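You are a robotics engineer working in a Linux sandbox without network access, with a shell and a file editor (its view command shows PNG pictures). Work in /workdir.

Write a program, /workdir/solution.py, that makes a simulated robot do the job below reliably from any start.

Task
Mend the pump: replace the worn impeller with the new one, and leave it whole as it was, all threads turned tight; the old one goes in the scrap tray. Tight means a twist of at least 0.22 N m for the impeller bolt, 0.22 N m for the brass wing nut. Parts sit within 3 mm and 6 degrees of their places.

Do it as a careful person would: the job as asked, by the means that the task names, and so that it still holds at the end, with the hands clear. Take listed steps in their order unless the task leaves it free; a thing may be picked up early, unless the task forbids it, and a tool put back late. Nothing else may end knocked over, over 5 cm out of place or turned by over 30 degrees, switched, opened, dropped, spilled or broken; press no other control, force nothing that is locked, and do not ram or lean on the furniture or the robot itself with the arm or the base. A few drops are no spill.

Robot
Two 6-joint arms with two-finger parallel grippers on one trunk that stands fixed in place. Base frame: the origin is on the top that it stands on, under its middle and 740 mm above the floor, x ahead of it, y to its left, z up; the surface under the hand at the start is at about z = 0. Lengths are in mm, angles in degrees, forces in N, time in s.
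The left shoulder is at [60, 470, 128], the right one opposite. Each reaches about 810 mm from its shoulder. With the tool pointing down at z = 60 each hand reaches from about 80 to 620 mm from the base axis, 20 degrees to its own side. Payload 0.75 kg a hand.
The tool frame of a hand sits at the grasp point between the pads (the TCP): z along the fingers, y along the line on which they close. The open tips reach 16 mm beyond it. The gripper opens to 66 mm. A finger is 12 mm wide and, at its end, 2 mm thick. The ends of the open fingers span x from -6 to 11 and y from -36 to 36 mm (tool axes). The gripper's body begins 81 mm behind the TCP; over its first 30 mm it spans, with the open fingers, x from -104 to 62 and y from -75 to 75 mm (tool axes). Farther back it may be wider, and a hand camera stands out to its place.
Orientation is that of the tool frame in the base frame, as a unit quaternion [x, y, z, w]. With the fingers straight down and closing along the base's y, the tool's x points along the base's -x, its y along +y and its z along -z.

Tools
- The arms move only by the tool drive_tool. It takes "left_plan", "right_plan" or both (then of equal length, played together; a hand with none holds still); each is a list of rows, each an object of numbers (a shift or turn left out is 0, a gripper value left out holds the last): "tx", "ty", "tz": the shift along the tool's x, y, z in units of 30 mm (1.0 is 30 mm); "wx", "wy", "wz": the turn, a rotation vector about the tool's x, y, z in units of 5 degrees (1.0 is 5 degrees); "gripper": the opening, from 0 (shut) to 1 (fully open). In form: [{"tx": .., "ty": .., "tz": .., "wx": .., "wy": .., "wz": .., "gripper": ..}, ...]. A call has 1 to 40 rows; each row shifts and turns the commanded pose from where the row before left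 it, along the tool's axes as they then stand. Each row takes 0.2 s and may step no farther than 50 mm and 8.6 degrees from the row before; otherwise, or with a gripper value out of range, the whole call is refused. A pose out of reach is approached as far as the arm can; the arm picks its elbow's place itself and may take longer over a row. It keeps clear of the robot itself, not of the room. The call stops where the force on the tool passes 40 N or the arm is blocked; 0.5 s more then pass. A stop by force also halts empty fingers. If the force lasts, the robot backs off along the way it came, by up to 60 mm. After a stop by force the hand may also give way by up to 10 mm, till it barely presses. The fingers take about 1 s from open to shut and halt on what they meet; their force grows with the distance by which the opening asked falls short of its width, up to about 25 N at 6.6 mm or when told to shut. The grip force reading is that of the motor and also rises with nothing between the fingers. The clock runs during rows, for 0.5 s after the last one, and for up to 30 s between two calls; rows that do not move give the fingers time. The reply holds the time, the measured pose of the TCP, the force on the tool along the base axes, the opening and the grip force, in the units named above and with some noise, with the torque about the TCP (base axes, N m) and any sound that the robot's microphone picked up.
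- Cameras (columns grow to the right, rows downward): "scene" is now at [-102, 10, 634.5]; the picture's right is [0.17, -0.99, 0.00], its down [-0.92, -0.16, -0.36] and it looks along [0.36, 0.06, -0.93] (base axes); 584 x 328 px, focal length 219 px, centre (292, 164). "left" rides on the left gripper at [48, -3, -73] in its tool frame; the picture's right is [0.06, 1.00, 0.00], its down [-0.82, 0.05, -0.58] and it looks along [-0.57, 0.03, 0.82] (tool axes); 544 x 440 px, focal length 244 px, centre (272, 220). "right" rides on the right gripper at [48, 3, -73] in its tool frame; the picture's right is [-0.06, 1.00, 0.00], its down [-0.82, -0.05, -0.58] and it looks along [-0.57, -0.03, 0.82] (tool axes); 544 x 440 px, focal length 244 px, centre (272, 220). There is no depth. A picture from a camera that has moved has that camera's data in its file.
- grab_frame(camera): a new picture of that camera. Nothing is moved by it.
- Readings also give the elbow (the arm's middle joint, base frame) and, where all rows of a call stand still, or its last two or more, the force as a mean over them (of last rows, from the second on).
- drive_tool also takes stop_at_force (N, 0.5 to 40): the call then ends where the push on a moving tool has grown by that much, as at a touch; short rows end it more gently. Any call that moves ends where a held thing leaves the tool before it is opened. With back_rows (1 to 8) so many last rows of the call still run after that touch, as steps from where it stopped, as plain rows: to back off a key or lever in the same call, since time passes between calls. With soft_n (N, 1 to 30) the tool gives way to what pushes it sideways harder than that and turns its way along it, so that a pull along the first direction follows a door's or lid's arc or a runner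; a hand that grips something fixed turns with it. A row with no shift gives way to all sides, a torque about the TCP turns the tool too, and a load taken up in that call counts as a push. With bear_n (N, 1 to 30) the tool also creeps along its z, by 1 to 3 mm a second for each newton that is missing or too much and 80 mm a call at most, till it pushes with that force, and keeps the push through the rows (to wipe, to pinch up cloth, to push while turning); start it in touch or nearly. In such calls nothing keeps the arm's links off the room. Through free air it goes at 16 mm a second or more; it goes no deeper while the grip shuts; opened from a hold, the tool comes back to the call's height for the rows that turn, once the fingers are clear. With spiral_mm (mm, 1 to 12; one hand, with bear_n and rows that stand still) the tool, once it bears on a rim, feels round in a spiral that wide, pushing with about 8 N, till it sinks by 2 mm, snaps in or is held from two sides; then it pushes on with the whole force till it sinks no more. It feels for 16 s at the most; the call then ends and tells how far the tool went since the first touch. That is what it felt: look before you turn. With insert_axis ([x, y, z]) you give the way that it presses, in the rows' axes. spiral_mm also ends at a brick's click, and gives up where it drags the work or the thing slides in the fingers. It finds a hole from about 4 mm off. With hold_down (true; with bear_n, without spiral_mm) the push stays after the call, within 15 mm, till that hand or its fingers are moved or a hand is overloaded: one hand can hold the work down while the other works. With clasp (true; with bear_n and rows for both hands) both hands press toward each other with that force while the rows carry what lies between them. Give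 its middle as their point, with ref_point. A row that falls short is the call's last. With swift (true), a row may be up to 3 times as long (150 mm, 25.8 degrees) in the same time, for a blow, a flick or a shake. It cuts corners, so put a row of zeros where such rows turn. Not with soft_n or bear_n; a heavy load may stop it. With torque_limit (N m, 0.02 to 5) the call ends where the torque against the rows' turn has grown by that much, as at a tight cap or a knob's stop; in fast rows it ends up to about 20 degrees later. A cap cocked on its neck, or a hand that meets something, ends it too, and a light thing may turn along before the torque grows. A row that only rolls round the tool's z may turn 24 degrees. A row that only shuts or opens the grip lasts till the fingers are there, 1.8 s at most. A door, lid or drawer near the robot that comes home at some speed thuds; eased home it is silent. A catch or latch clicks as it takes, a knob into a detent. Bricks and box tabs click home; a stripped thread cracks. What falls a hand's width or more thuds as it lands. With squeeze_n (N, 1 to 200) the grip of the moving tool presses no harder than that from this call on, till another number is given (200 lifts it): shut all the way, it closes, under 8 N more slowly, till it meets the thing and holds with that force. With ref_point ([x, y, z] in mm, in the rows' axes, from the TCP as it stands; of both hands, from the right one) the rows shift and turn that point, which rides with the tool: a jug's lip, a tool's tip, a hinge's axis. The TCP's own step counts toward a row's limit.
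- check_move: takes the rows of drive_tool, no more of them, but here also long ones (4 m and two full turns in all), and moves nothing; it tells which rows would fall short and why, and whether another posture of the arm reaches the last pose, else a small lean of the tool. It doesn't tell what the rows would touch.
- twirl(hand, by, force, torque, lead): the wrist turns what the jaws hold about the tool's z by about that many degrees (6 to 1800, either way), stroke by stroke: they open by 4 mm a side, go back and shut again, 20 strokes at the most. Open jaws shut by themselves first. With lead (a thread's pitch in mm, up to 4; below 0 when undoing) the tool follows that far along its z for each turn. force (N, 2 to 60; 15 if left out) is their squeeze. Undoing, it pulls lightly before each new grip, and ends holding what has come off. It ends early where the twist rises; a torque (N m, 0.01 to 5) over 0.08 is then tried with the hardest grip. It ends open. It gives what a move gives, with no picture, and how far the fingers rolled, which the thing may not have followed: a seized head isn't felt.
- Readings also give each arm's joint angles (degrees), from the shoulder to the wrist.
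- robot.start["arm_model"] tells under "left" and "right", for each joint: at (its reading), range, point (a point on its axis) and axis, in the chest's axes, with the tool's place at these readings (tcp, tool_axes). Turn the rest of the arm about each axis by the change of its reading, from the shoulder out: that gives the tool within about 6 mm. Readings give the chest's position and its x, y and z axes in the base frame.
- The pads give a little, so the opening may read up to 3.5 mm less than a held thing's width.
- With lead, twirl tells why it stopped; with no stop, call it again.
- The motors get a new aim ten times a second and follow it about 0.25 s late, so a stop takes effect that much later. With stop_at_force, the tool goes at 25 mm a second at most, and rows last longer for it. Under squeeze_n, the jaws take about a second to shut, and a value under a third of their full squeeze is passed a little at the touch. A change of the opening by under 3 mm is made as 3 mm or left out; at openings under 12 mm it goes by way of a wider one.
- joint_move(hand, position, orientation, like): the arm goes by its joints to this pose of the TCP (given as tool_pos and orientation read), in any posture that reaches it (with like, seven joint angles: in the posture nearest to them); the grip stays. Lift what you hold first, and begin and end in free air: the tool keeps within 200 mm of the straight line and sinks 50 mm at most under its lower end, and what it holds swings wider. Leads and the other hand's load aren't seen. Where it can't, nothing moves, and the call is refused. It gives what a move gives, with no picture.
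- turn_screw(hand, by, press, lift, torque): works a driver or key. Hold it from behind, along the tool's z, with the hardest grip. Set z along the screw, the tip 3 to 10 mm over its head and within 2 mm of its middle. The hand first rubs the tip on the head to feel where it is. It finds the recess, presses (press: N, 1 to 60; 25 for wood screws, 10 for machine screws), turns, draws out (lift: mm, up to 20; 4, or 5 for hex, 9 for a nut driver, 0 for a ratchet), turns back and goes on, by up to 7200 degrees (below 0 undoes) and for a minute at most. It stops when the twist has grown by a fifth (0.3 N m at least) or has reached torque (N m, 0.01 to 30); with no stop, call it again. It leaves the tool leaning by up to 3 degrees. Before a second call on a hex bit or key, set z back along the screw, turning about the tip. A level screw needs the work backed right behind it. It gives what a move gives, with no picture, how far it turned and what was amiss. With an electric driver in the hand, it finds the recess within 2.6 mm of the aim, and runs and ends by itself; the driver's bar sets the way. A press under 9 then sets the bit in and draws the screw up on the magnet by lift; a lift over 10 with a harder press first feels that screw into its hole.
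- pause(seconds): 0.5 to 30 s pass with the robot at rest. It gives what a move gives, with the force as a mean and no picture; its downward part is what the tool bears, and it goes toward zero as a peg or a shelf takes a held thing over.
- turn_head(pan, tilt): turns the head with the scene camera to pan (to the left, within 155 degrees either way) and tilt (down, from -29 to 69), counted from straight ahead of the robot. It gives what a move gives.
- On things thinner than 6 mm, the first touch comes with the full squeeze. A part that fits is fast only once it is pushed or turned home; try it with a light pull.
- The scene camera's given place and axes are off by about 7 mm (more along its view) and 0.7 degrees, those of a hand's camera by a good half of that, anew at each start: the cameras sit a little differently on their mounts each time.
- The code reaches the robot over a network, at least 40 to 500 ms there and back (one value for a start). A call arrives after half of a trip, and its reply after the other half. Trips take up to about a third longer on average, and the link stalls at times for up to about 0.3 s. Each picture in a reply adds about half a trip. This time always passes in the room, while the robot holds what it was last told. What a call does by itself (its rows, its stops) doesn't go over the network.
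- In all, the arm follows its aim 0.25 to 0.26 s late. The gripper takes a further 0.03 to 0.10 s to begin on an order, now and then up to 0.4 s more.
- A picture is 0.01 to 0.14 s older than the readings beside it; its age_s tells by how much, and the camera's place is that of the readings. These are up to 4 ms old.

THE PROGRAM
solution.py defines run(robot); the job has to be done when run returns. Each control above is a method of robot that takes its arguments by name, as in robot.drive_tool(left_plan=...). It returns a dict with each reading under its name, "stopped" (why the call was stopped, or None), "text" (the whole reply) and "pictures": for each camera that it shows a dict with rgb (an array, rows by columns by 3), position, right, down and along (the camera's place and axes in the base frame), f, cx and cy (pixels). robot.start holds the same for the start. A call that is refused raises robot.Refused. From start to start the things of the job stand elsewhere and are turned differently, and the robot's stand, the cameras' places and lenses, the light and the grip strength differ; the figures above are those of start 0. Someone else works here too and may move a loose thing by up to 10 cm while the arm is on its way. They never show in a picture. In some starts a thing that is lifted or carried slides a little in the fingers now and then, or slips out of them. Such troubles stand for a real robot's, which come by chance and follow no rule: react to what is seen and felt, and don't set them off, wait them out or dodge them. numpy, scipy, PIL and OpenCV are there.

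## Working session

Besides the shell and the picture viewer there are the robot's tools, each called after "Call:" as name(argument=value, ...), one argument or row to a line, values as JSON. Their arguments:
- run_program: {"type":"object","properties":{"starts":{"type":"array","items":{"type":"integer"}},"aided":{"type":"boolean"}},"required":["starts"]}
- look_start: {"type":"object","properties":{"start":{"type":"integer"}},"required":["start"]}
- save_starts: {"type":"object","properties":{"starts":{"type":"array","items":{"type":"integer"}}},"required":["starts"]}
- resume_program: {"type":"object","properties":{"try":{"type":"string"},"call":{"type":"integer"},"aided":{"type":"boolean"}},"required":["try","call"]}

Start 0 reads:
t: 0.0
left_tool_pos: [317.2, 273.0, 316.8]
left_orientation: [0.0, 1.0, 0.003, -0.004]
left_contact_force: [0.0, -0.1, 0.5]
left_ft_torque: [0.03, 0.0, 0.02]
left_opening: 66.0
left_grip_force: 0.0
left_joint angles: [37.4, -4.0, 0.0, 77.6, 0.1, 107.1, 37.3]
left_elbow: [90.1, 446.9, 431.0]
right_tool_pos: [300.7, -469.9, 325.9]
right_orientation: [0.001, 1.0, -0.001, -0.004]
right_contact_force: [-0.1, 0.0, 0.7]
right_ft_torque: [-0.02, -0.01, 0.02]
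right_opening: 66.0
right_grip_force: 0.0
right_joint angles: [0.0, -19.2, 0.0, 90.8, -0.1, 108.9, 0.1]
right_elbow: [18.0, -470.1, 430.9]
chest position: [-0.0, -0.1, 128.1]
chest axes: [[1.0, 0.0, 0.0], [0.0, 1.0, 0.0], [0.0, 0.0, 1.0]]
head pan, tilt: [9.7, 68.8]
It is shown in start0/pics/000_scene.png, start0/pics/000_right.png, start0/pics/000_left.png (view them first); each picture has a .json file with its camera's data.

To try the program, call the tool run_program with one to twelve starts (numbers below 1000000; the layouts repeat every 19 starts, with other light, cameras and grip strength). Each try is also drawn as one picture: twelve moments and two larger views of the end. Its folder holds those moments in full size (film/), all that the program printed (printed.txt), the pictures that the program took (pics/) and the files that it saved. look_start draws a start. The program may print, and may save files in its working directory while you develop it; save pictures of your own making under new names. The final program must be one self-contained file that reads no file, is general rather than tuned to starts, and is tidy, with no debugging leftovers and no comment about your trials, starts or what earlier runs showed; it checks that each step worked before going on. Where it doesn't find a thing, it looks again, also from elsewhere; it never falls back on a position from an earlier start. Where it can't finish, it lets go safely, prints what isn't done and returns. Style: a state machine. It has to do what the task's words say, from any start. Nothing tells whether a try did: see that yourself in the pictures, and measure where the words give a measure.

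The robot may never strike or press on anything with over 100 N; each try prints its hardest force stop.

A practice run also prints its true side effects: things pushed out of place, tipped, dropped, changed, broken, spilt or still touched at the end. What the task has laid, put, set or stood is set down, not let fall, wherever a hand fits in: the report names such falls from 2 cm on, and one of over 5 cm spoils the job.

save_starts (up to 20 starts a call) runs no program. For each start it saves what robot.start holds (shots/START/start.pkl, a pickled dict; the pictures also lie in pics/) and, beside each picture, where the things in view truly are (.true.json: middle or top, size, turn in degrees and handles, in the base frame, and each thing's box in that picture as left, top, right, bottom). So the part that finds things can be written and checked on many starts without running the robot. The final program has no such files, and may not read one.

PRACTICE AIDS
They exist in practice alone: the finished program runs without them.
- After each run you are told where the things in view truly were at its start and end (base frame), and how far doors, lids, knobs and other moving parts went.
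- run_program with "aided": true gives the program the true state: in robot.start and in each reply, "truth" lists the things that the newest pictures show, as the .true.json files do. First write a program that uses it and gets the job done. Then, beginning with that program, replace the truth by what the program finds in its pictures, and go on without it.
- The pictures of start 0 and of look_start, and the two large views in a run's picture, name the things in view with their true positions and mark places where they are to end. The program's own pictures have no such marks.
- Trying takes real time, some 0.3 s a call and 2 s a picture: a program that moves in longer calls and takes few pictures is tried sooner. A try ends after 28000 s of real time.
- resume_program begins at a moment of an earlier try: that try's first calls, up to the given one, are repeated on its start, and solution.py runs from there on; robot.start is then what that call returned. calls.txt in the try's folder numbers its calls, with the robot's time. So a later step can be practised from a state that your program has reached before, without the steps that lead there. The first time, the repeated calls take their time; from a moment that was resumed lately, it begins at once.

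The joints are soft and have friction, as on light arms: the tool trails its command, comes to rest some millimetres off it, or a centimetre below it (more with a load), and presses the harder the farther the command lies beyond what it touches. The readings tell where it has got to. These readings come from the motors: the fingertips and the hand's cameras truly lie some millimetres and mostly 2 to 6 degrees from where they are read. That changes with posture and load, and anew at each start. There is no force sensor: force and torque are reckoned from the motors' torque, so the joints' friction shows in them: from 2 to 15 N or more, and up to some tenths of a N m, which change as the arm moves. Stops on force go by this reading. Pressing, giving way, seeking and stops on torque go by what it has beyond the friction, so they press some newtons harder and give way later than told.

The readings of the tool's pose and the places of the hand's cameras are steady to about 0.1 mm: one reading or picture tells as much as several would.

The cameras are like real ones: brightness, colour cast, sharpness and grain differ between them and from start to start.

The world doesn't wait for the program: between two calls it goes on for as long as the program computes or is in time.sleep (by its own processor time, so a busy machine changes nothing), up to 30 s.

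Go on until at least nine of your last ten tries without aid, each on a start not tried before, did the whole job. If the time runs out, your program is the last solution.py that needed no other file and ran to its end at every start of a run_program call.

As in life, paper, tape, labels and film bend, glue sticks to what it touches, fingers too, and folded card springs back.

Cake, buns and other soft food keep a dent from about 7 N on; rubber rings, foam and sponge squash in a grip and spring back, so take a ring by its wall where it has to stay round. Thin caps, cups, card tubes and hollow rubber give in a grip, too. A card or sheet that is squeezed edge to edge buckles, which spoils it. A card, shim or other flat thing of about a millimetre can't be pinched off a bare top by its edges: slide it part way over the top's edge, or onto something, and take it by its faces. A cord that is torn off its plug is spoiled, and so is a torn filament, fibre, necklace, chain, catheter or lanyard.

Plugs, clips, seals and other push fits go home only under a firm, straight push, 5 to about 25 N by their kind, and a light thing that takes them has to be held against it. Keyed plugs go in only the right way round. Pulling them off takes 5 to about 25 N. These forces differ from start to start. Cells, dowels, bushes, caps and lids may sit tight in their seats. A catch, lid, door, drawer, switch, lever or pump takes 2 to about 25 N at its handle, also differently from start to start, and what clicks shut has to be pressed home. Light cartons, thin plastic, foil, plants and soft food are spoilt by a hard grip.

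```bash
cd /workdir; ls -laR . | head -50; for f in start0/pics/*.json; do echo $f; cat $f; echo; done; nproc; free -g; python3 -V; pip list 2>/dev/null
```

```text
.:
total 16
drwxr-xr-x  4 agent agent 4096 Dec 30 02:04 .
drwxr-xr-x 22 root  root  4096 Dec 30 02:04 ..
drwxr-xr-x  2 agent agent 4096 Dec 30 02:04 pics
drwxr-xr-x  3 agent agent 4096 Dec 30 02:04 start0

./pics:
total 8
drwxr-xr-x 2 agent agent 4096 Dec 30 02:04 .
drwxr-xr-x 4 agent agent 4096 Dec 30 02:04 ..

./start0:
total 12
drwxr-xr-x 3 agent agent 4096 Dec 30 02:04 .
drwxr-xr-x 4 agent agent 4096 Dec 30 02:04 ..
drwxr-xr-x 2 agent agent 4096 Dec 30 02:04 pics

./start0/pics:
total 960
drwxr-xr-x 2 agent agent   4096 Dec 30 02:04 .
drwxr-xr-x 3 agent agent   4096 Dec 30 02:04 ..
-rw-r--r-- 1 agent agent    192 Jan  1  1970 000_left.json
-rw-r--r-- 1 agent agent 361992 Jan  1  1970 000_left.png
-rw-r--r-- 1 agent agent    197 Jan  1  1970 000_right.json
-rw-r--r-- 1 agent agent 326122 Jan  1  1970 000_right.png
-rw-r--r-- 1 agent agent    194 Jan  1  1970 000_scene.json
-rw-r--r-- 1 agent agent 269341 Jan  1  1970 000_scene.png
start0/pics/000_left.json
{"position": [270.4, 270.3, 390.3], "right": [-0.059, 0.9982, 0.0072], "down": [0.8221, 0.0446, 0.5676], "along": [0.5663, 0.0394, -0.8233], "f": 243.6, "cx": 272.0, "cy": 220.0, "age_s": 0.1}
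start0/pics/000_right.json
{"position": [253.1, -466.4, 400.3], "right": [0.0608, 0.9981, 0.0002], "down": [0.8216, -0.0502, 0.5677], "along": [0.5666, -0.0343, -0.8232], "f": 243.6, "cx": 272.0, "cy": 220.0, "age_s": 0.119}
start0/pics/000_scene.json
{"position": [-102.0, 10.0, 634.5], "right": [0.1692, -0.9856, 0.0], "down": [-0.9186, -0.1577, -0.3624], "along": [0.3571, 0.0613, -0.932], "f": 218.6, "cx": 292.0, "cy": 164.0, "age_s": 0.121}
2
               total        used        free      shared  buff/cache   available
Mem:               3           0           3           0           0           3
Swap:              0           0           0
Python 3.13.15
```

View /workdir/start0/pics/000_scene.png

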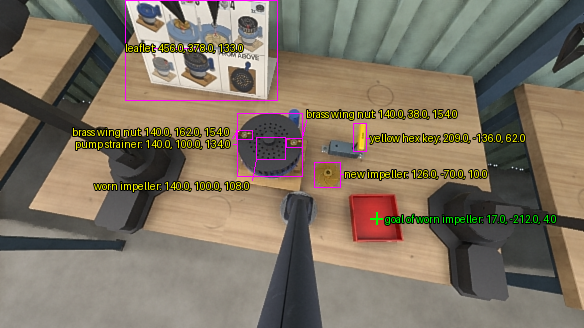

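View /workdir/start0/pics/000_right.png

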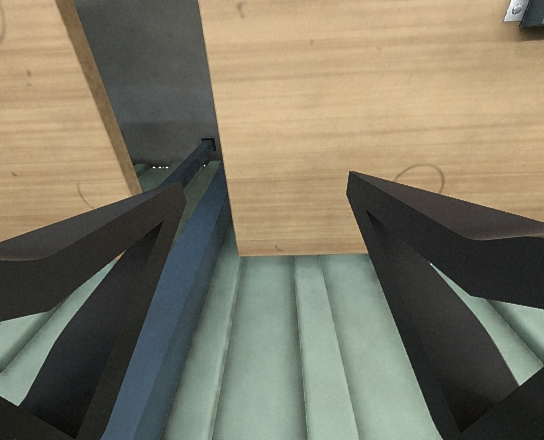

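View /workdir/start0/pics/000_left.png

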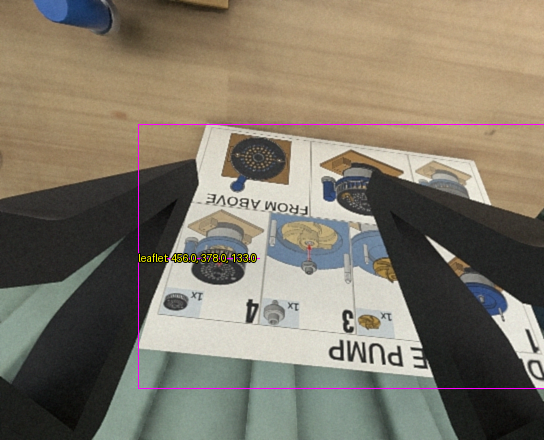

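Call:
save_starts(
  starts=[0,1,2,3,4,5,6,7,8,9,10,11,12,13,14,15,16,17,18],
)

```text
shots/0: start.pkl, pics/000_scene.true.json, pics/000_right.true.json, pics/000_left.true.json
shots/1: start.pkl, pics/000_scene.true.json, pics/000_right.true.json, pics/000_left.true.json
shots/2: start.pkl, pics/000_scene.true.json, pics/000_right.true.json, pics/000_left.true.json
shots/3: start.pkl, pics/000_scene.true.json, pics/000_right.true.json, pics/000_left.true.json
shots/4: start.pkl, pics/000_scene.true.json, pics/000_right.true.json, pics/000_left.true.json
shots/5: start.pkl, pics/000_scene.true.json, pics/000_right.true.json, pics/000_left.true.json
shots/6: start.pkl, pics/000_scene.true.json, pics/000_right.true.json, pics/000_left.true.json
shots/7: start.pkl, pics/000_scene.true.json, pics/000_right.true.json, pics/000_left.true.json
shots/8: start.pkl, pics/000_scene.true.json, pics/000_right.true.json, pics/000_left.true.json
shots/9: start.pkl, pics/000_scene.true.json, pics/000_right.true.json, pics/000_left.true.json
shots/10: start.pkl, pics/000_scene.true.json, pics/000_right.true.json, pics/000_left.true.json
shots/11: start.pkl, pics/000_scene.true.json, pics/000_right.true.json, pics/000_left.true.json
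shots/12: start.pkl, pics/000_scene.true.json, pics/000_right.true.json, pics/000_left.true.json
shots/13: start.pkl, pics/000_scene.true.json, pics/000_right.true.json, pics/000_left.true.json
shots/14: start.pkl, pics/000_scene.true.json, pics/000_right.true.json, pics/000_left.true.json
shots/15: start.pkl, pics/000_scene.true.json, pics/000_right.true.json, pics/000_left.true.json
shots/16: start.pkl, pics/000_scene.true.json, pics/000_right.true.json, pics/000_left.true.json
shots/17: start.pkl, pics/000_scene.true.json, pics/000_right.true.json, pics/000_left.true.json
shots/18: start.pkl, pics/000_scene.true.json, pics/000_right.true.json, pics/000_left.true.json
```

Call:
look_start(
  start=1,
)

```text
t: 0.0
left_tool_pos: [311.8, 279.8, 317.6]
left_orientation: [0.0, 1.0, 0.003, -0.003]
left_contact_force: [-0.3, 0.1, -0.3]
left_ft_torque: [-0.03, 0.02, 0.01]
left_opening: 66.0
left_grip_force: 0.1
left_joint angles: [37.1, -5.7, 0.0, 79.3, -0.1, 107.0, 37.1]
left_elbow: [83.0, 452.0, 432.0]
right_tool_pos: [300.7, -470.0, 326.5]
right_orientation: [0.001, 1.0, -0.001, -0.004]
right_contact_force: [-0.4, 0.2, 0.8]
right_ft_torque: [0.02, -0.02, 0.0]
right_opening: 66.0
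right_grip_force: 0.1
right_joint angles: [0.1, -19.2, 0.0, 90.7, -0.1, 108.9, 0.0]
right_elbow: [17.1, -470.0, 431.2]
chest position: [0.0, -0.0, 128.0]
chest axes: [[1.0, 0.0, 0.0], [0.0, 1.0, 0.0], [0.0, 0.0, 1.0]]
head pan, tilt: [-24.7, 68.8]
pictures: runs/002_start1/pics/000_scene.png, runs/002_start1/pics/000_right.png, runs/002_start1/pics/000_left.png
```

```bash
cd /workdir; cat shots/0/pics/000_scene.true.json; echo; cat shots/1/pics/000_scene.true.json; echo; python3 -c "
import pickle,pprint
d=pickle.load(open('shots/0/start.pkl','rb'))
for k,v in d.items():
    if k=='pictures':
        for c,p in v.items(): print(c,{a:(b if a!='rgb' else b.shape) for a,b in p.items()})
    else: print(k); pprint.pprint(v)
"; python3 -c "
import numpy,scipy,cv2,PIL;print(numpy.__version__,scipy.__version__,cv2.__version__,PIL.__version__)"; python3 -c "import matplotlib" ; python3 -c "import mujoco"; which gcc g++
```

```text
{"time_s": 0.0, "things": [{"name": "new impeller", "centre": [126.0, -70.0, 10.0], "size": [80.0, 80.0, 20.0], "yaw": 87.0, "tilt": 0, "foot_top_z": [0.0, 20.0], "box": [314, 162, 340, 187]}, {"name": "pump strainer", "centre": [140.0, 100.0, 134.0], "size": [164.0, 164.0, 52.0], "yaw": -90.0, "tilt": 0, "foot_top_z": [108.0, 160.0], "box": [237, 113, 302, 176]}, {"name": "brass wing nut", "centre": [140.0, 162.0, 154.0], "size": [39.0, 16.0, 24.0], "yaw": -90.0, "tilt": 0, "foot_top_z": [142.0, 166.0], "box": [236, 130, 252, 139]}, {"name": "brass wing nut", "centre": [140.0, 38.0, 154.0], "size": [39.0, 16.0, 24.0], "yaw": -90.0, "tilt": 0, "foot_top_z": [142.0, 166.0], "box": [286, 138, 302, 147]}, {"name": "worn impeller", "centre": [140.0, 100.0, 108.0], "size": [80.0, 80.0, 20.0], "yaw": -90.0, "tilt": 0, "foot_top_z": [98.0, 118.0], "box": [256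, 137, 285, 159]}, {"name": "scrap tray", "top": [17.0, -212.0, 4.0], "size": [116.0, 116.0], "yaw": 100.0}, {"name": "leaflet", "centre": [456.0, 378.0, 133.0], "size": [420.0, 193.0, 265.0], "yaw": -90.0, "tilt": 0, "foot_top_z": [0.0, 265.0], "box": [125, 0, 277, 100]}, {"name": "yellow hex key", "centre": [209.0, -136.0, 62.0], "size": [78.0, 15.0, 116.0], "yaw": 0.0, "tilt": 2, "foot_top_z": [3.0, 121.0], "box": [353, 123, 366, 151]}]}
{"time_s": 0.0, "things": [{"name": "new impeller", "centre": [122.0, -53.0, 10.0], "size": [80.0, 80.0, 20.0], "yaw": -160.0, "tilt": 0, "foot_top_z": [0.0, 20.0], "box": [253, 163, 285, 193]}, {"name": "pump strainer", "centre": [140.0, 100.0, 134.0], "size": [164.0, 164.0, 52.0], "yaw": -90.0, "tilt": 0, "foot_top_z": [108.0, 160.0], "box": [148, 142, 233, 222]}, {"name": "brass wing nut", "centre": [140.0, 162.0, 154.0], "size": [39.0, 16.0, 24.0], "yaw": -90.0, "tilt": 0, "foot_top_z": [142.0, 166.0], "box": [143, 183, 165, 195]}, {"name": "brass wing nut", "centre": [140.0, 38.0, 154.0], "size": [39.0, 16.0, 24.0], "yaw": -90.0, "tilt": 0, "foot_top_z": [142.0, 166.0], "box": [206, 158, 226, 170]}, {"name": "worn impeller", "centre": [140.0, 100.0, 108.0], "size": [80.0, 80.0, 20.0], "yaw": -90.0, "tilt": 0, "foot_top_z": [98.0, 118.0], "box": [179, 168, 214, 203]}, {"name": "scrap tray", "top": [31.0, -227.0, 4.0], "size": [116.0, 116.0], "yaw": 98.0}, {"name": "leaflet", "centre": [440.0, 361.0, 133.0], "size": [420.0, 193.0, 265.0], "yaw": -86.0, "tilt": 0, "foot_top_z": [0.0, 265.0], "box": [0, 12, 170, 204]}, {"name": "yellow hex key", "centre": [209.0, -136.0, 62.0], "size": [78.0, 15.0, 116.0], "yaw": 0.0, "tilt": 2, "foot_top_z": [3.0, 121.0], "box": [275, 102, 293, 134]}]}
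stopped
None
text
('t: 0.0\n'
 'left_tool_pos: [317.2, 273.0, 316.8]\n'
 'left_orientation: [0.0, 1.0, 0.003, -0.004]\n'
 'left_contact_force: [0.0, -0.1, 0.5]\n'
 'left_ft_torque: [0.03, 0.0, 0.02]\n'
 'left_opening: 66.0\n'
 'left_grip_force: 0.0\n'
 'left_joint angles: [37.4, -4.0, 0.0, 77.6, 0.1, 107.1, 37.3]\n'
 'left_elbow: [90.1, 446.9, 431.0]\n'
 'right_tool_pos: [300.7, -469.9, 325.9]\n'
 'right_orientation: [0.001, 1.0, -0.001, -0.004]\n'
 'right_contact_force: [-0.1, 0.0, 0.7]\n'
 'right_ft_torque: [-0.02, -0.01, 0.02]\n'
 'right_opening: 66.0\n'
 'right_grip_force: 0.0\n'
 'right_joint angles: [0.0, -19.2, 0.0, 90.8, -0.1, 108.9, 0.1]\n'
 'right_elbow: [18.0, -470.1, 430.9]\n'
 'chest position: [-0.0, -0.1, 128.1]\n'
 'chest axes: [[1.0, 0.0, 0.0], [0.0, 1.0, 0.0], [0.0, 0.0, 1.0]]\n'
 'head pan, tilt: [9.7, 68.8]')
t
0.0
left_tool_pos
[317.2, 273.0, 316.8]
left_orientation
[0.0, 1.0, 0.003, -0.004]
left_contact_force
[0.0, -0.1, 0.5]
left_ft_torque
[0.03, 0.0, 0.02]
left_opening
66.0
left_grip_force
0.0
left_joint angles
[37.4, -4.0, 0.0, 77.6, 0.1, 107.1, 37.3]
left_elbow
[90.1, 446.9, 431.0]
right_tool_pos
[300.7, -469.9, 325.9]
right_orientation
[0.001, 1.0, -0.001, -0.004]
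right_contact_force
[-0.1, 0.0, 0.7]
right_ft_torque
[-0.02, -0.01, 0.02]
right_opening
66.0
right_grip_force
0.0
right_joint angles
[0.0, -19.2, 0.0, 90.8, -0.1, 108.9, 0.1]
right_elbow
[18.0, -470.1, 430.9]
chest position
[-0.0, -0.1, 128.1]
chest axes
[[1.0, 0.0, 0.0], [0.0, 1.0, 0.0], [0.0, 0.0, 1.0]]
head pan, tilt
[9.7, 68.8]
scene {'position': array([-102. ,   10. ,  634.5]), 'right': array([ 0.1692, -0.9856,  0.    ]), 'down': array([-0.9186, -0.1577, -0.3624]), 'along': array([ 0.3571,  0.0613, -0.932 ]), 'f': 218.6, 'cx': 292.0, 'cy': 164.0, 'age_s': 0.121, 'rgb': (328, 584, 3)}
right {'position': array([ 253.1, -466.4,  400.3]), 'right': array([6.080e-02, 9.981e-01, 2.000e-04]), 'down': array([ 0.8216, -0.0502,  0.5677]), 'along': array([ 0.5666, -0.0343, -0.8232]), 'f': 243.6, 'cx': 272.0, 'cy': 220.0, 'age_s': 0.119, 'rgb': (440, 544, 3)}
left {'position': array([270.4, 270.3, 390.3]), 'right': array([-0.059 ,  0.9982,  0.0072]), 'down': array([0.8221, 0.0446, 0.5676]), 'along': array([ 0.5663,  0.0394, -0.8233]), 'f': 243.6, 'cx': 272.0, 'cy': 220.0, 'age_s': 0.1, 'rgb': (440, 544, 3)}
arm_model
{'left': {'at': [37.38, -4.05, 0.01, 77.59, 0.11, 107.06, 37.32],
          'axis': [[0.0, 0.0, -1.0],
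                   [0.6071, 0.7947, 0.0],
                   [0.0, 0.0, 0.0],
                   [0.6071, 0.7947, 0.0],
                   [-0.7621, 0.5822, -0.2833],
                   [0.6075, 0.7943, -0.0018],
                   [0.0095, -0.0049, 0.9999]],
          'point': [[60.0, 470.0, -48.0],
                    [60.0, 470.0, 0.0],
                    [60.0, 470.0, 0.0],
                    [90.4, 446.8, 303.5],
                    [242.8, 330.4, 360.1],
                    [319.0, 272.1, 388.5],
                    [318.0, 272.7, 283.7]],
          'range': [[-175.0, 175.0],
                    [-104.0, 70.0],
                    [0.0, 0.0],
                    [2.0, 178.0],
                    [-175.0, 175.0],
                    [-105.0, 126.0],
                    [-175.0, 175.0]],
          'slides': [False, False, False, False, False, False, False],
          'tcp': [317.2, 273.1, 188.7],
          'tool_axes': [[-1.0, 0.0007, 0.0087],
                        [0.0008, 1.0, 0.0049],
                        [-0.0087, 0.0049, -1.0]]},
 'right': {'at': [0.05, -19.17, 0.0, 90.79, -0.07, 108.89, 0.06],
           'axis': [[0.0, 0.0, 1.0],
                    [-0.0009, 1.0, 0.0],
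                    [0.0, 0.0, 0.0],
                    [-0.0009, 1.0, 0.0],
                    [0.949, 0.0008, 0.3152],
                    [-0.0005, 1.0, -0.0011],
                    [-0.009, -0.0011, -1.0]],
           'point': [[60.0, -470.0, -48.0],
                     [60.0, -470.0, 0.0],
                     [60.0, -470.0, 0.0],
                     [17.8, -470.0, 303.0],
                     [207.6, -469.9, 366.0],
                     [302.5, -469.8, 397.5],
                     [301.5, -469.9, 292.8]],
           'range': [[-175.0, 175.0],
                     [-104.0, 70.0],
                     [0.0, 0.0],
                     [2.0, 178.0],
                     [-175.0, 175.0],
                     [-105.0, 126.0],
                     [-175.0, 175.0]],
           'slides': [False, False, False, False, False, False, False],
           'tcp': [300.7, -470.0, 197.8],
           'tool_axes': [[-1.0, 0.0013, 0.0083],
                         [0.0013, 1.0, -0.0011],
                         [-0.0083, -0.0011, -1.0]]}}
2.3.5 1.16.1 4.12.0 12.3.0Traceback (most recent call last):
  File "<string>", line 1, in <module>
    import matplotlib
ModuleNotFoundError: No module named 'matplotlib'
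which: no gcc in (/usr/local/sbin:/usr/local/bin:/usr/sbin:/usr/bin:/sbin:/bin)
which: no g++ in (/usr/local/sbin:/usr/local/bin:/usr/sbin:/usr/bin:/sbin:/bin)
```

```bash
cd /workdir; mkdir -p v; python3 -c "
from PIL import Image
ims=[Image.open(f'shots/{i}/pics/000_scene.png') for i in range(19)]
w,h=ims[0].size
print([i.size for i in ims])
for k,(a,b) in enumerate([(0,9),(9,19)]):
    s=Image.new('RGB',(w*3,h*((b-a+2)//3)))
    for j,i in enumerate(range(a,b)): s.paste(ims[i],((j%3)*w,(j//3)*h))
    s.save(f'v/scenes{k}.png')
"
```

```text
[(584, 328), (584, 328), (584, 328), (584, 328), (584, 328), (584, 328), (584, 328), (584, 328), (584, 328), (584, 328), (584, 328), (584, 328), (584, 328), (584, 328), (584, 328), (584, 328), (584, 328), (584, 328), (584, 328)]
```

View /workdir/v/scenes0.png

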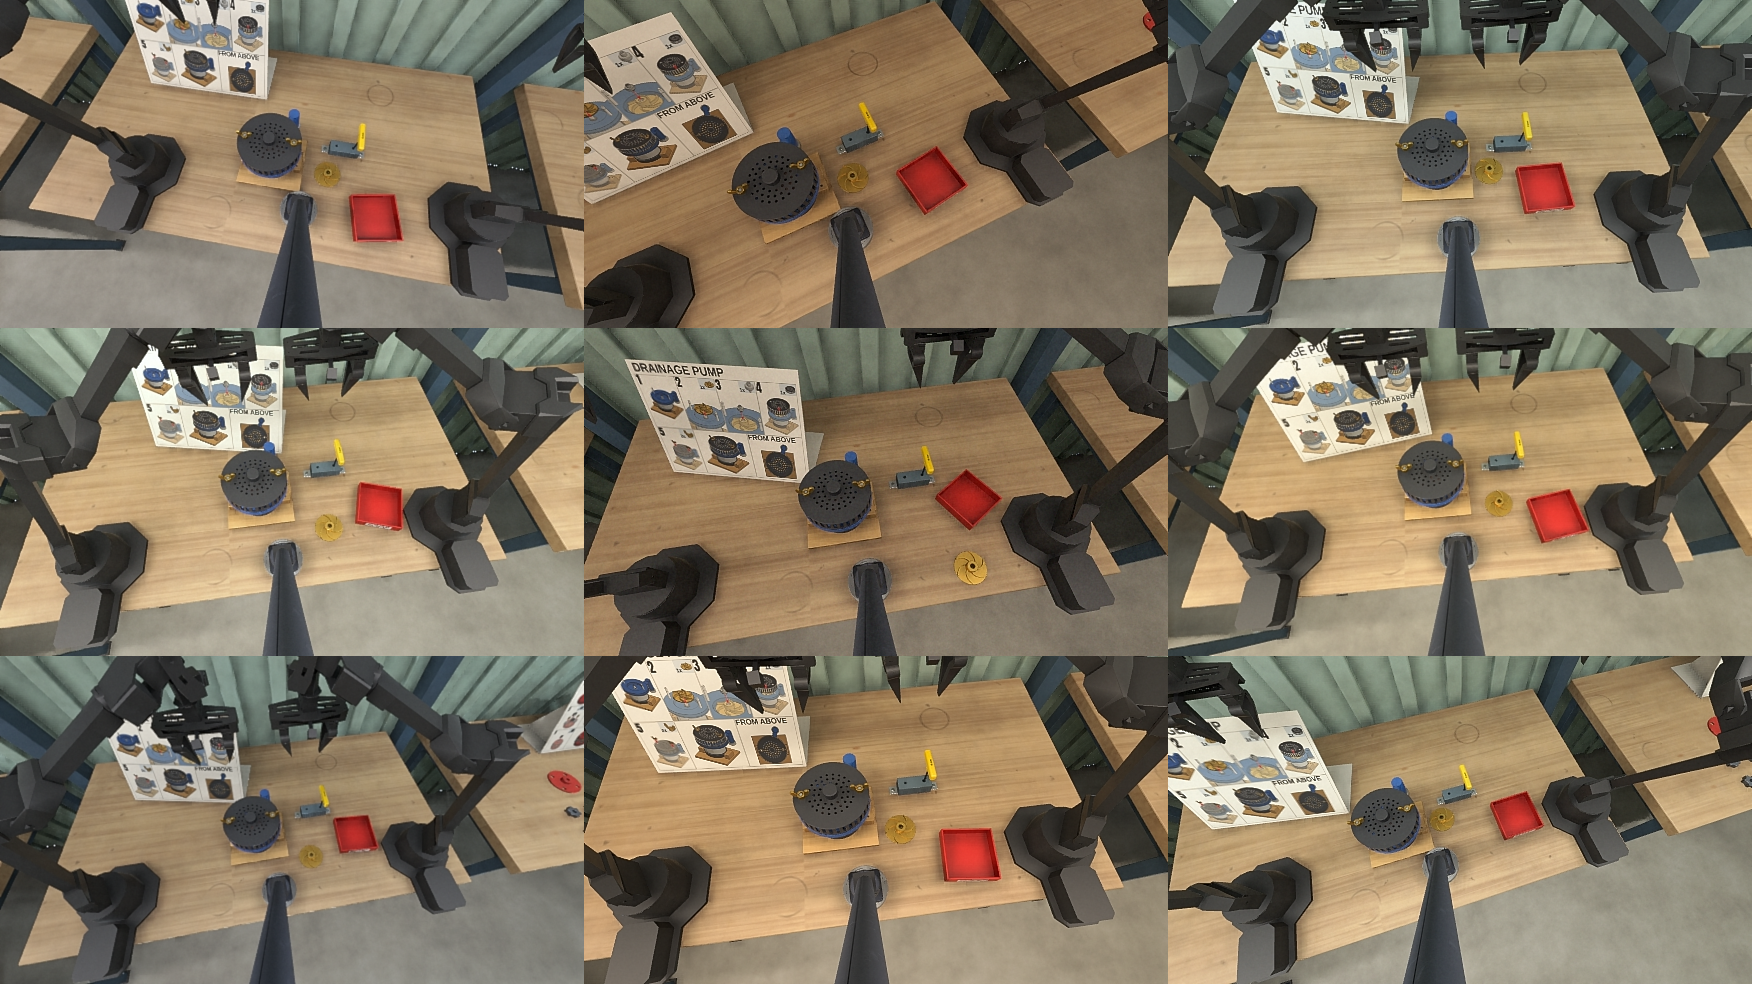

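View /workdir/v/scenes1.png

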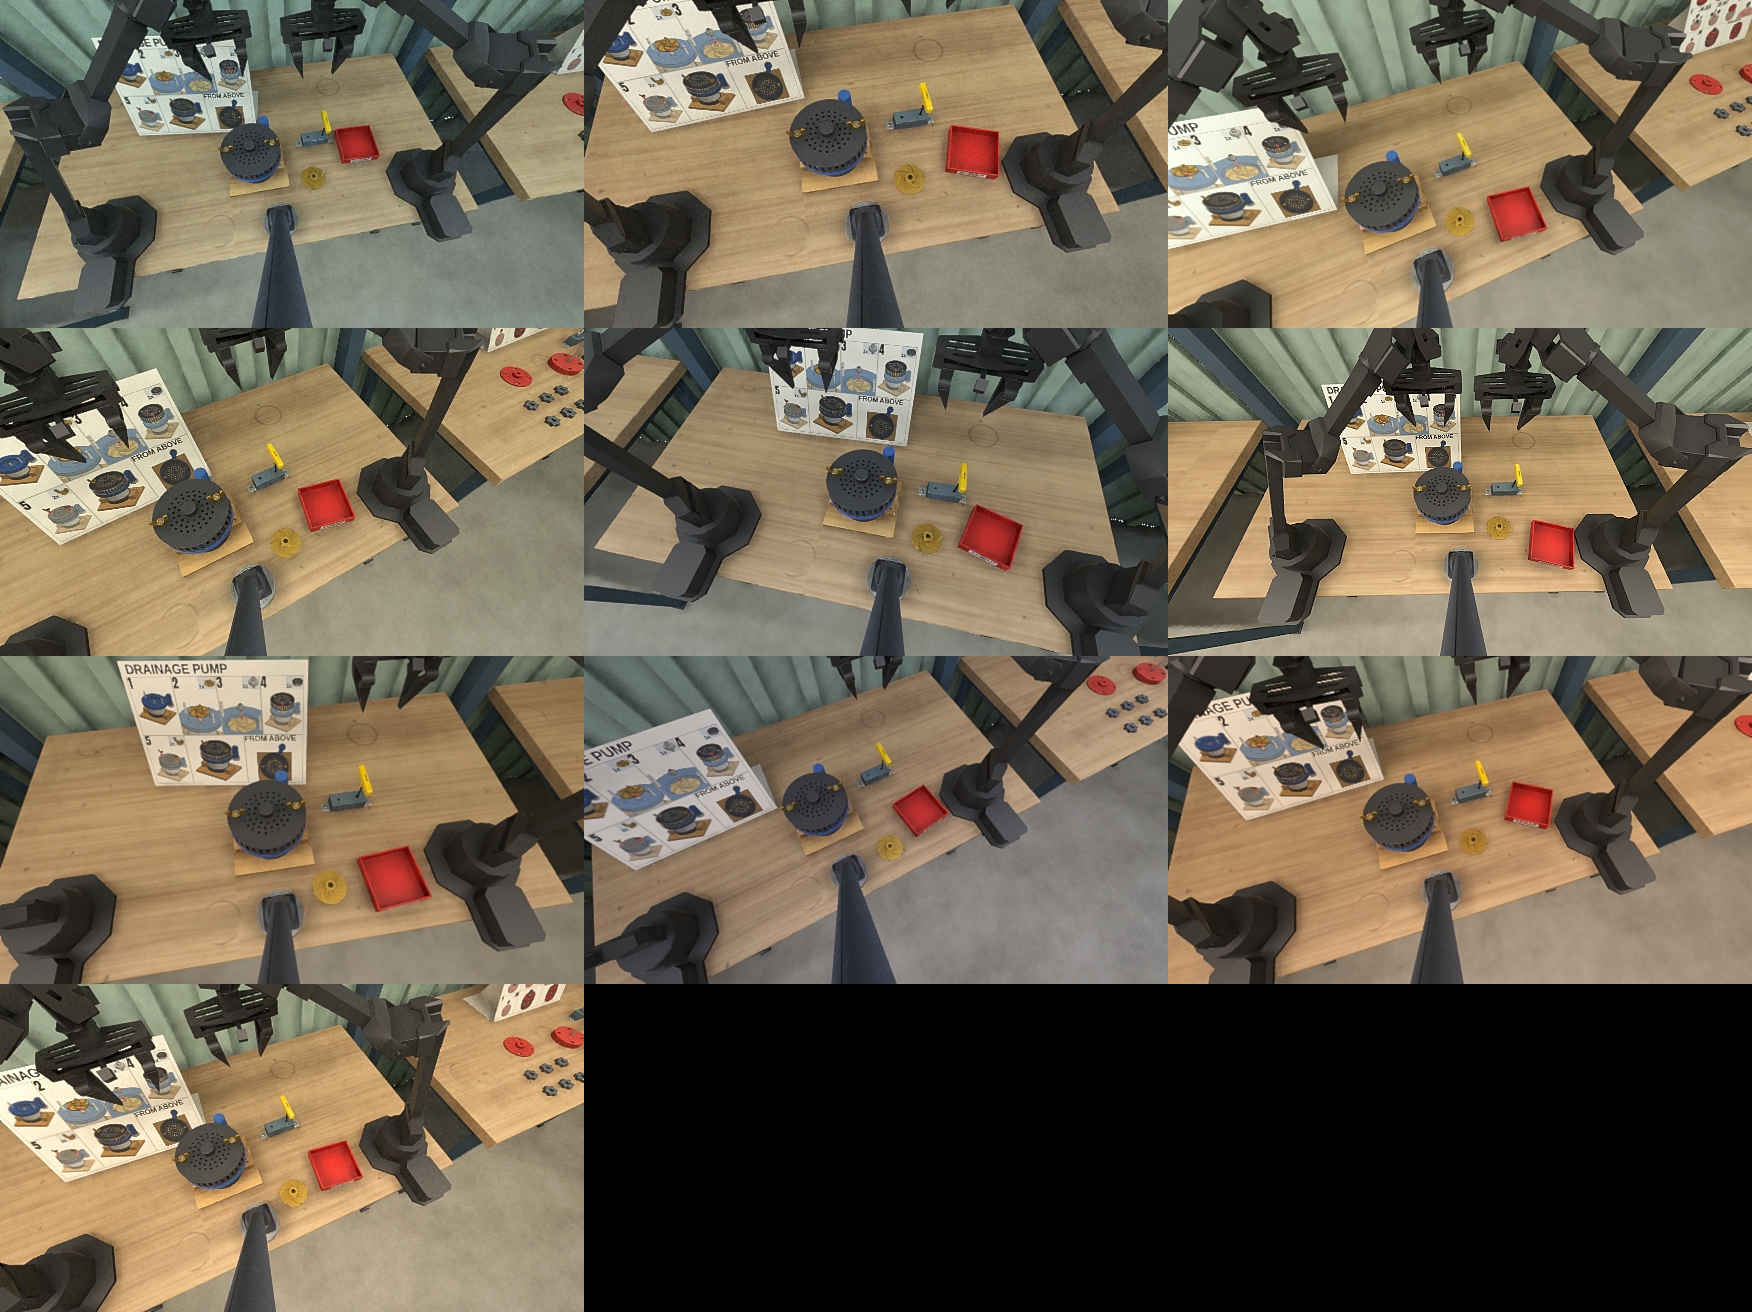

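```bash
cd /workdir; python3 -c "
import json,pickle
for i in range(19):
    t=json.load(open(f'shots/{i}/pics/000_scene.true.json'))
    d=pickle.load(open(f'shots/{i}/start.pkl','rb'))
    print(i,' | '.join(f\"{x['name'].split()[-1][:4]} {[int(a) for a in x.get('centre',x.get('top'))]} {x['yaw']:.0f}\" for x in t['things']))
    print('     ',d['left_tool_pos'],d['right_tool_pos'],d['head pan, tilt'],d['pictures']['scene']['position'],d['pictures']['scene']['f'],d['pictures']['left']['f'],d['pictures']['right']['f'], d['chest position'])
"
```

```text
0 impe [126, -70, 10] 87 | stra [140, 100, 134] -90 | nut [140, 162, 154] -90 | nut [140, 38, 154] -90 | impe [140, 100, 108] -90 | tray [17, -212, 4] 100 | leaf [456, 378, 133] -90 | key [209, -136, 62] 0
      [317.2, 273.0, 316.8] [300.7, -469.9, 325.9] [9.7, 68.8] [-102.    10.   634.5] 218.6 243.6 243.6 [-0.0, -0.1, 128.1]
1 impe [122, -53, 10] -160 | stra [140, 100, 134] -90 | nut [140, 162, 154] -90 | nut [140, 38, 154] -90 | impe [140, 100, 108] -90 | tray [31, -227, 4] 98 | leaf [440, 361, 133] -86 | key [209, -136, 62] 0
      [311.8, 279.8, 317.6] [300.7, -470.0, 326.5] [-24.7, 68.8] [-106.6  -24.6  634.6] 259.6 243.6 243.6 [0.0, -0.0, 128.0]
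2 impe [185, -94, 10] 157 | stra [190, 50, 134] -90 | nut [190, 112, 154] -90 | nut [190, -12, 154] -90 | impe [190, 50, 108] -90 | tray [123, -233, 4] 93 | key [259, -186, 62] 0 | tray [123, -233, 15] -87 | leaf [480, 330, 133] -99
      [270.9, 103.8, 316.2] [274.4, -95.0, 315.9] [-2.8, 64.4] [-95.   -3.3 639.3] 248.4 243.6 243.6 [0.0, 0.1, 127.9]
3 impe [77, -139, 10] -162 | stra [190, 50, 134] -90 | nut [190, 112, 154] -90 | nut [190, -12, 154] -90 | impe [190, 50, 108] -90 | tray [119, -295, 4] 72 | key [259, -186, 62] 0 | leaf [478, 157, 133] -101 | tray [119, -295, 15] -108
      [280.3, 77.1, 315.9] [263.3, -119.8, 316.7] [-6.8, 65.7] [-97.2  -7.4 637.8] 232.9 243.6 243.6 [-0.0, 0.1, 128.0]
4 impe [-2, -249, 10] 113 | stra [190, 50, 134] -90 | nut [190, 112, 154] -90 | nut [190, -12, 154] -90 | impe [190, 50, 108] -90 | tray [175, -297, 4] 122 | key [259, -186, 62] 0 | leaf [445, 312, 133] -105 | tray [175, -297, 15] -58
      [300.4, 470.3, 325.7] [305.5, -179.9, 317.0] [-8.5, 62.0] [-92.6 -10.1 642.1] 250.3 243.6 243.6 [0.0, 0.1, 128.0]
5 impe [134, -127, 10] -117 | stra [190, 50, 134] -90 | nut [190, 112, 154] -90 | nut [190, -12, 154] -90 | impe [190, 50, 108] -90 | tray [79, -277, 4] 99 | key [259, -186, 62] 0 | leaf [459, 279, 133] -81 | tray [79, -277, 15] -81
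      [271.6, 102.6, 315.8] [268.9, -108.3, 316.6] [-5.7, 66.1] [-97.6  -6.2 637.4] 234.2 243.6 243.6 [0.1, 0.1, 128.0]
6 impe [95, -118, 10] -115 | stra [190, 50, 134] -90 | nut [190, 112, 154] -90 | nut [190, -12, 154] -90 | impe [190, 50, 108] -90 | tray [146, -283, 4] 86 | key [259, -186, 62] 0 | leaf [478, 278, 133] -101 | tray [146, -283, 15] -94
      [269.5, 108.7, 316.0] [264.7, -118.0, 315.9] [-10.0, 62.0] [-92.9 -11.9 642.1] 196.8 243.6 243.6 [0.2, -0.1, 127.8]
7 impe [143, -105, 10] -17 | stra [190, 50, 134] -90 | nut [190, 112, 154] -90 | nut [190, -12, 154] -90 | impe [190, 50, 108] -90 | tray [52, -256, 4] 84 | key [259, -186, 62] 0 | leaf [478, 335, 133] -94 | tray [52, -256, 15] -96
      [271.3, 104.4, 316.0] [266.1, -116.2, 316.0] [-8.0, 66.3] [-98.3  -8.7 637.2] 259.3 243.6 243.6 [0.1, -0.2, 127.9]
8 impe [145, -41, 10] -141 | stra [140, 100, 134] -90 | nut [140, 162, 154] -90 | nut [140, 38, 154] -90 | impe [140, 100, 108] -90 | tray [84, -267, 4] 91 | leaf [382, 430, 133] -100 | key [209, -136, 62] 0 | tray [84, -267, 15] -89
      [307.1, 285.1, 317.7] [300.2, -469.9, 325.9] [-17.3, 68.8] [-103.8  -17.6  634.6] 210.9 243.6 243.6 [0.0, -0.3, 127.9]
9 impe [122, -126, 10] 54 | stra [190, 50, 134] -90 | nut [190, 112, 154] -90 | nut [190, -12, 154] -90 | impe [190, 50, 108] -90 | tray [214, -297, 4] 88 | key [259, -186, 62] 0 | leaf [460, 231, 133] -97 | tray [214, -297, 15] -92
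      [283.1, 66.7, 318.5] [258.7, -130.6, 316.5] [-10.0, 65.5] [-97.6 -11.  638. ] 208.2 243.6 243.6 [-0.1, -0.0, 128.0]
10 impe [97, -123, 10] -63 | stra [190, 50, 134] -90 | nut [190, 112, 154] -90 | nut [190, -12, 154] -90 | impe [190, 50, 108] -90 | tray [138, -297, 4] 70 | key [259, -186, 62] 0 | tray [138, -297, 15] -110 | leaf [463, 338, 133] -85
      [273.3, 97.9, 315.8] [309.5, -171.1, 316.5] [-10.2, 68.8] [-102.   -10.4  634.6] 262.9 243.6 243.6 [-0.1, -0.1, 128.1]
11 impe [96, -108, 10] 118 | stra [190, 50, 134] -90 | nut [190, 112, 154] -90 | nut [190, -12, 154] -90 | impe [190, 50, 108] -90 | tray [55, -256, 4] 81 | key [259, -186, 62] 0 | leaf [381, 390, 133] -98 | tray [55, -256, 15] -99
      [275.1, 93.5, 316.7] [302.8, -183.8, 316.9] [-22.6, 58.7] [-93.3 -27.8 646.1] 241.4 243.6 243.6 [0.0, 0.1, 127.8]
12 impe [66, -118, 10] -50 | stra [190, 50, 134] -90 | nut [190, 112, 154] -90 | nut [190, -12, 154] -90 | impe [190, 50, 108] -90 | tray [109, -264, 4] 78 | key [259, -186, 62] 0 | leaf [440, 198, 133] -87 | tray [109, -264, 15] -102
      [266.9, 113.9, 316.4] [308.3, -175.1, 316.5] [-28.9, 62.3] [-100.6  -32.8  641.7] 246.6 243.6 243.6 [-0.1, -0.0, 128.0]
13 impe [125, -81, 10] 170 | stra [190, 100, 134] -90 | nut [190, 162, 154] -90 | nut [190, 38, 154] -90 | impe [190, 100, 108] -90 | tray [158, -238, 4] 73 | key [259, -136, 62] 0 | leaf [493, 228, 133] -88 | tray [158, -238, 15] -107
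      [281.2, 215.1, 317.8] [277.2, -85.8, 315.0] [11.9, 62.5] [-93.9  13.9 641.4] 253.2 243.6 243.6 [-0.0, -0.1, 128.0]
14 impe [122, -127, 10] -100 | stra [190, 50, 134] -90 | nut [190, 112, 154] -90 | nut [190, -12, 154] -90 | impe [190, 50, 108] -90 | tray [63, -282, 4] 75 | key [259, -186, 62] 0 | leaf [446, 203, 133] -88 | tray [63, -282, 15] -105
      [283.3, 66.2, 315.2] [268.6, -110.0, 316.1] [-0.9, 61.2] [-90.8  -1.  643. ] 204.5 243.6 243.6 [0.1, -0.0, 128.0]
15 impe [48, -120, 10] -85 | stra [190, 0, 134] -90 | nut [190, 62, 154] -90 | nut [190, -62, 154] -90 | impe [190, 0, 108] -90 | tray [44, -265, 4] 95 | key [259, -236, 62] 0 | tray [44, -265, 15] -85 | leaf [464, 80, 133] -98
      [300.0, 470.5, 325.7] [278.6, -219.9, 317.8] [-8.4, 62.3] [-92.9  -9.9 641.7] 269.6 243.6 243.6 [-0.0, -0.0, 128.0]
16 impe [19, -138, 10] -83 | stra [190, 0, 134] -90 | nut [190, 62, 154] -90 | nut [190, -62, 154] -90 | impe [190, 0, 108] -90 | tray [80, -278, 4] 98 | key [259, -236, 62] 0 | leaf [387, 335, 133] -89 | tray [80, -278, 15] -82
      [300.7, 469.7, 326.0] [284.5, -211.2, 317.4] [-27.0, 68.8] [-107.6  -26.7  634.6] 218.1 243.6 243.6 [-0.2, -0.1, 128.0]
17 impe [113, -120, 10] 138 | stra [190, 50, 134] -90 | nut [190, 112, 154] -90 | nut [190, -12, 154] -90 | impe [190, 50, 108] -90 | tray [171, -314, 4] 59 | key [259, -186, 62] 0 | tray [171, -314, 15] -121 | leaf [483, 307, 133] -86
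      [273.4, 98.8, 316.0] [294.5, -197.5, 316.9] [-17.1, 64.8] [-98.3 -19.  638.8] 234.6 243.6 243.6 [0.1, 0.2, 128.1]
18 impe [45, -115, 10] 78 | stra [190, 50, 134] -90 | nut [190, 112, 154] -90 | nut [190, -12, 154] -90 | impe [190, 50, 108] -90 | tray [71, -260, 4] 83 | key [259, -186, 62] 0 | leaf [426, 265, 133] -92 | tray [71, -260, 15] -97
      [264.9, 118.8, 315.9] [271.6, -101.8, 316.0] [-24.2, 64.4] [-100.7  -26.6  639.3] 226.0 243.6 243.6 [0.1, -0.1, 128.0]
```

```bash
cd /workdir; python3 -c "
from PIL import Image
ims=[Image.open(f'shots/{i}/pics/000_left.png').rotate(180) for i in [3,9,12,13,14,6]]
w,h=ims[0].size
s=Image.new('RGB',(w*3,h*2))
for j,i in enumerate(ims): s.paste(i,((j%3)*w,(j//3)*h))
s.save('v/a.png')
"
```

```text
(no output)
```

View /workdir/v/a.png

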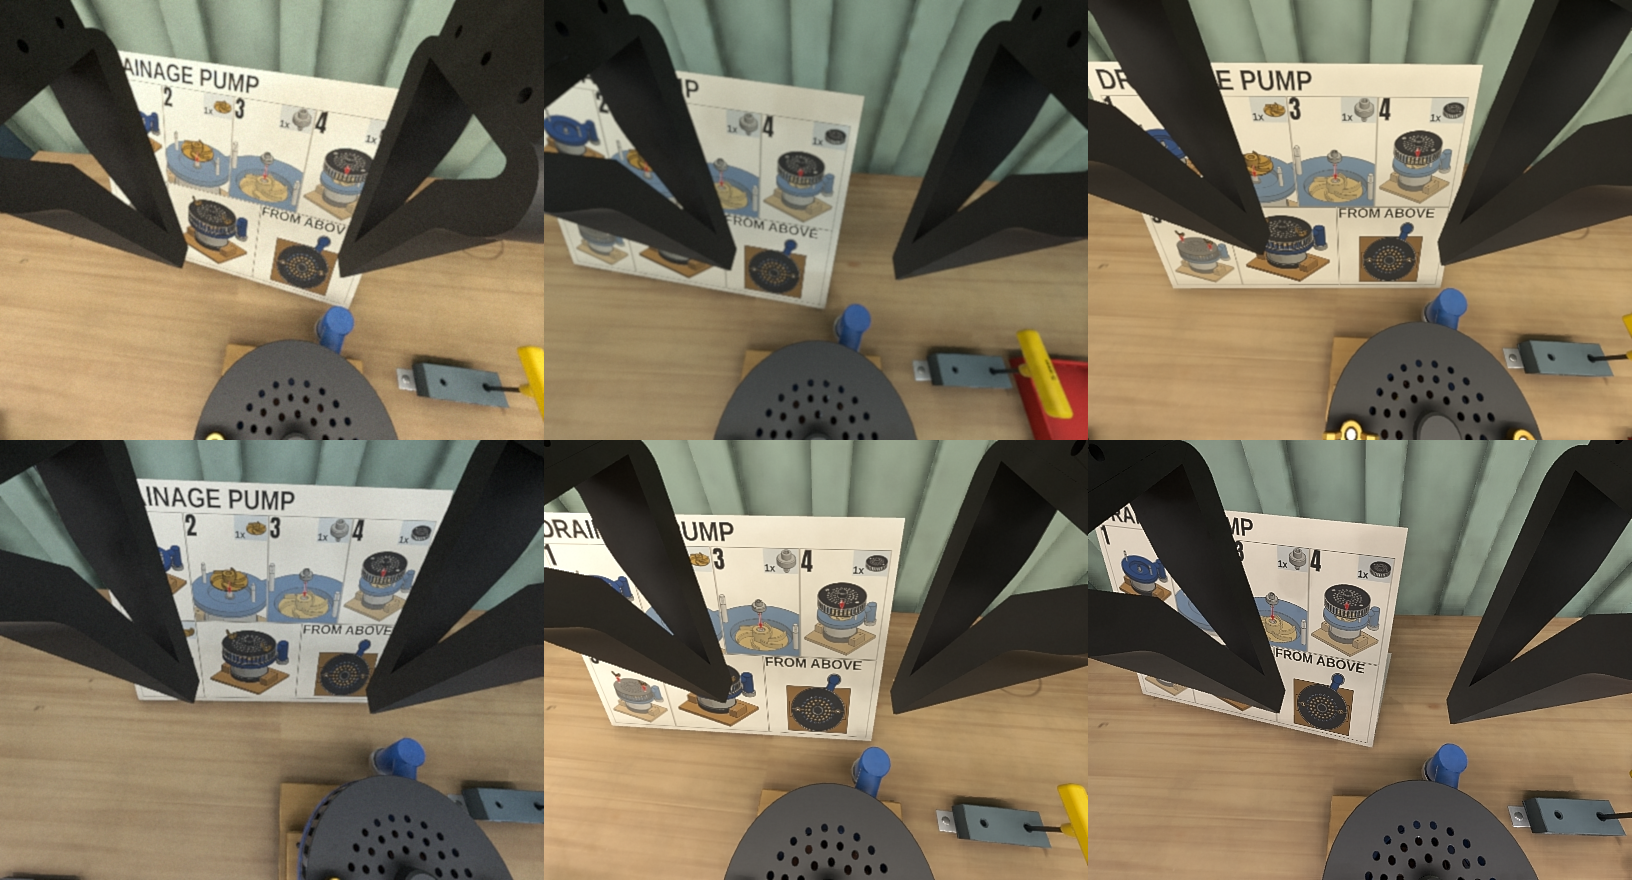

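```bash
cd /workdir; cat > lib0.py <<'EOF'
import numpy as np, json, pickle
from scipy.spatial.transform import Rotation as Rot
np.set_printoptions(precision=1, suppress=True, linewidth=200)
DOWN = np.array([[-1.,0,0],[0,1,0],[0,0,-1]])
def Rz(a): return Rot.from_euler('z',a,degrees=True).as_matrix()
def Ry(a): return Rot.from_euler('y',a,degrees=True).as_matrix()
def Rx(a): return Rot.from_euler('x',a,degrees=True).as_matrix()
class Bot:
    def __init__(s, robot):
        s.r=robot; s.last=robot.start; s.log=[]
    def pose(s,h):
        return np.array(s.last[h+'_tool_pos']), Rot.from_quat(s.last[h+'_orientation']).as_matrix()
    def rows(s,p0,R0,p1,R1,step=40,turn=8,n=None):
        rv=Rot.from_matrix(R0.T@R1).as_rotvec(degrees=True)
        if n is None: n=max(1,int(np.ceil(np.linalg.norm(p1-p0)/step)),int(np.ceil(np.linalg.norm(rv)/turn)))
        out=[]; R=R0
        for i in range(n):
            t=R.T@(p1-p0)/n/30; w=rv/n/5
            out.append(dict(tx=t[0],ty=t[1],tz=t[2],wx=w[0],wy=w[1],wz=w[2]))
            R=R@Rot.from_rotvec(rv/n,degrees=True).as_matrix()
        return [{k:float(v) for k,v in r.items()} for r in out]
    def call(s,name,**kw):
        s.last=getattr(s.r,name)(**kw); return s.last
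    def go(s,h,p,R=None,verbose=True,**kw):
        p0,R0=s.pose(h); p=np.array(p,float)
        if R is None: R=R0
        r=s.call('drive_tool',**{h+'_plan':s.rows(p0,R0,p,R)},**kw)
        p1,R1=s.pose(h)
        if verbose: print('go',h,p,'err',p1-p,Rot.from_matrix(R1@R.T).as_rotvec(degrees=True),'F',r[h+'_contact_force'],r['stopped'],'t',r['t'],list(r['pictures']))
        return r
EOF
cat > solution.py <<'EOF'
import sys; sys.path.insert(0,'/workdir')
from lib0 import *
def run(robot):
    b=Bot(robot)
    print([k for k in robot.start]); print(dir(robot))
    print(robot.start.get('truth'))
    r=b.go('left',[250,190,300],DOWN)
    print(r['text'])
    for i in range(3):
        r=b.call('drive_tool',left_plan=[{}]); print(b.pose('left')[0],r['left_orientation'],r['t'])
    r=b.go('left',[250,190,300],DOWN)
    r=b.go('left',[250,190,300],DOWN)
    r=b.go('left',[300,200,220],Ry(-25)@DOWN)
    r=robot.grab_frame(camera='left'); print(r['text'], list(r))
    r=b.go('left',[300,300,220],Ry(-25)@DOWN)
    r=robot.grab_frame(camera='left')
    r=b.go('left',[260,300,300],DOWN)
    r=b.go('left',[190,112,260],Rz(-60)@DOWN)
    r=robot.grab_frame(camera='left')
    r=b.go('left',[190,112,200],Rz(-60)@DOWN)
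    r=robot.grab_frame(camera='left')
    print(r.get('truth'))
    r=b.go('left',[190,200,200],Rz(-90)@DOWN)
    r=robot.grab_frame(camera='left')
    r=b.go('left',[190,200,110],Rz(-90)@Ry(-30)@DOWN)
    r=robot.grab_frame(camera='left')
    r=b.go('left',[190,300,250],Rz(-60)@DOWN)
    r=b.go('right',[100,-200,200],Rz(45)@DOWN)
    r=b.go('right',[122,-127,60],Rz(60)@DOWN)
    r=robot.grab_frame(camera='right')
    r=b.go('right',[122,-127,200],Rz(60)@DOWN)
    r=b.go('right',[259,-186,170],Rz(60)@DOWN)
    r=robot.grab_frame(camera='right')
    r=b.go('right',[259,-260,170],Rz(90)@DOWN)
    r=b.go('right',[259,-260,70],Rz(90)@Ry(-30)@DOWN)
    r=robot.grab_frame(camera='right')
    r=robot.grab_frame(camera='scene')
EOF
```

```text
(no output)
```

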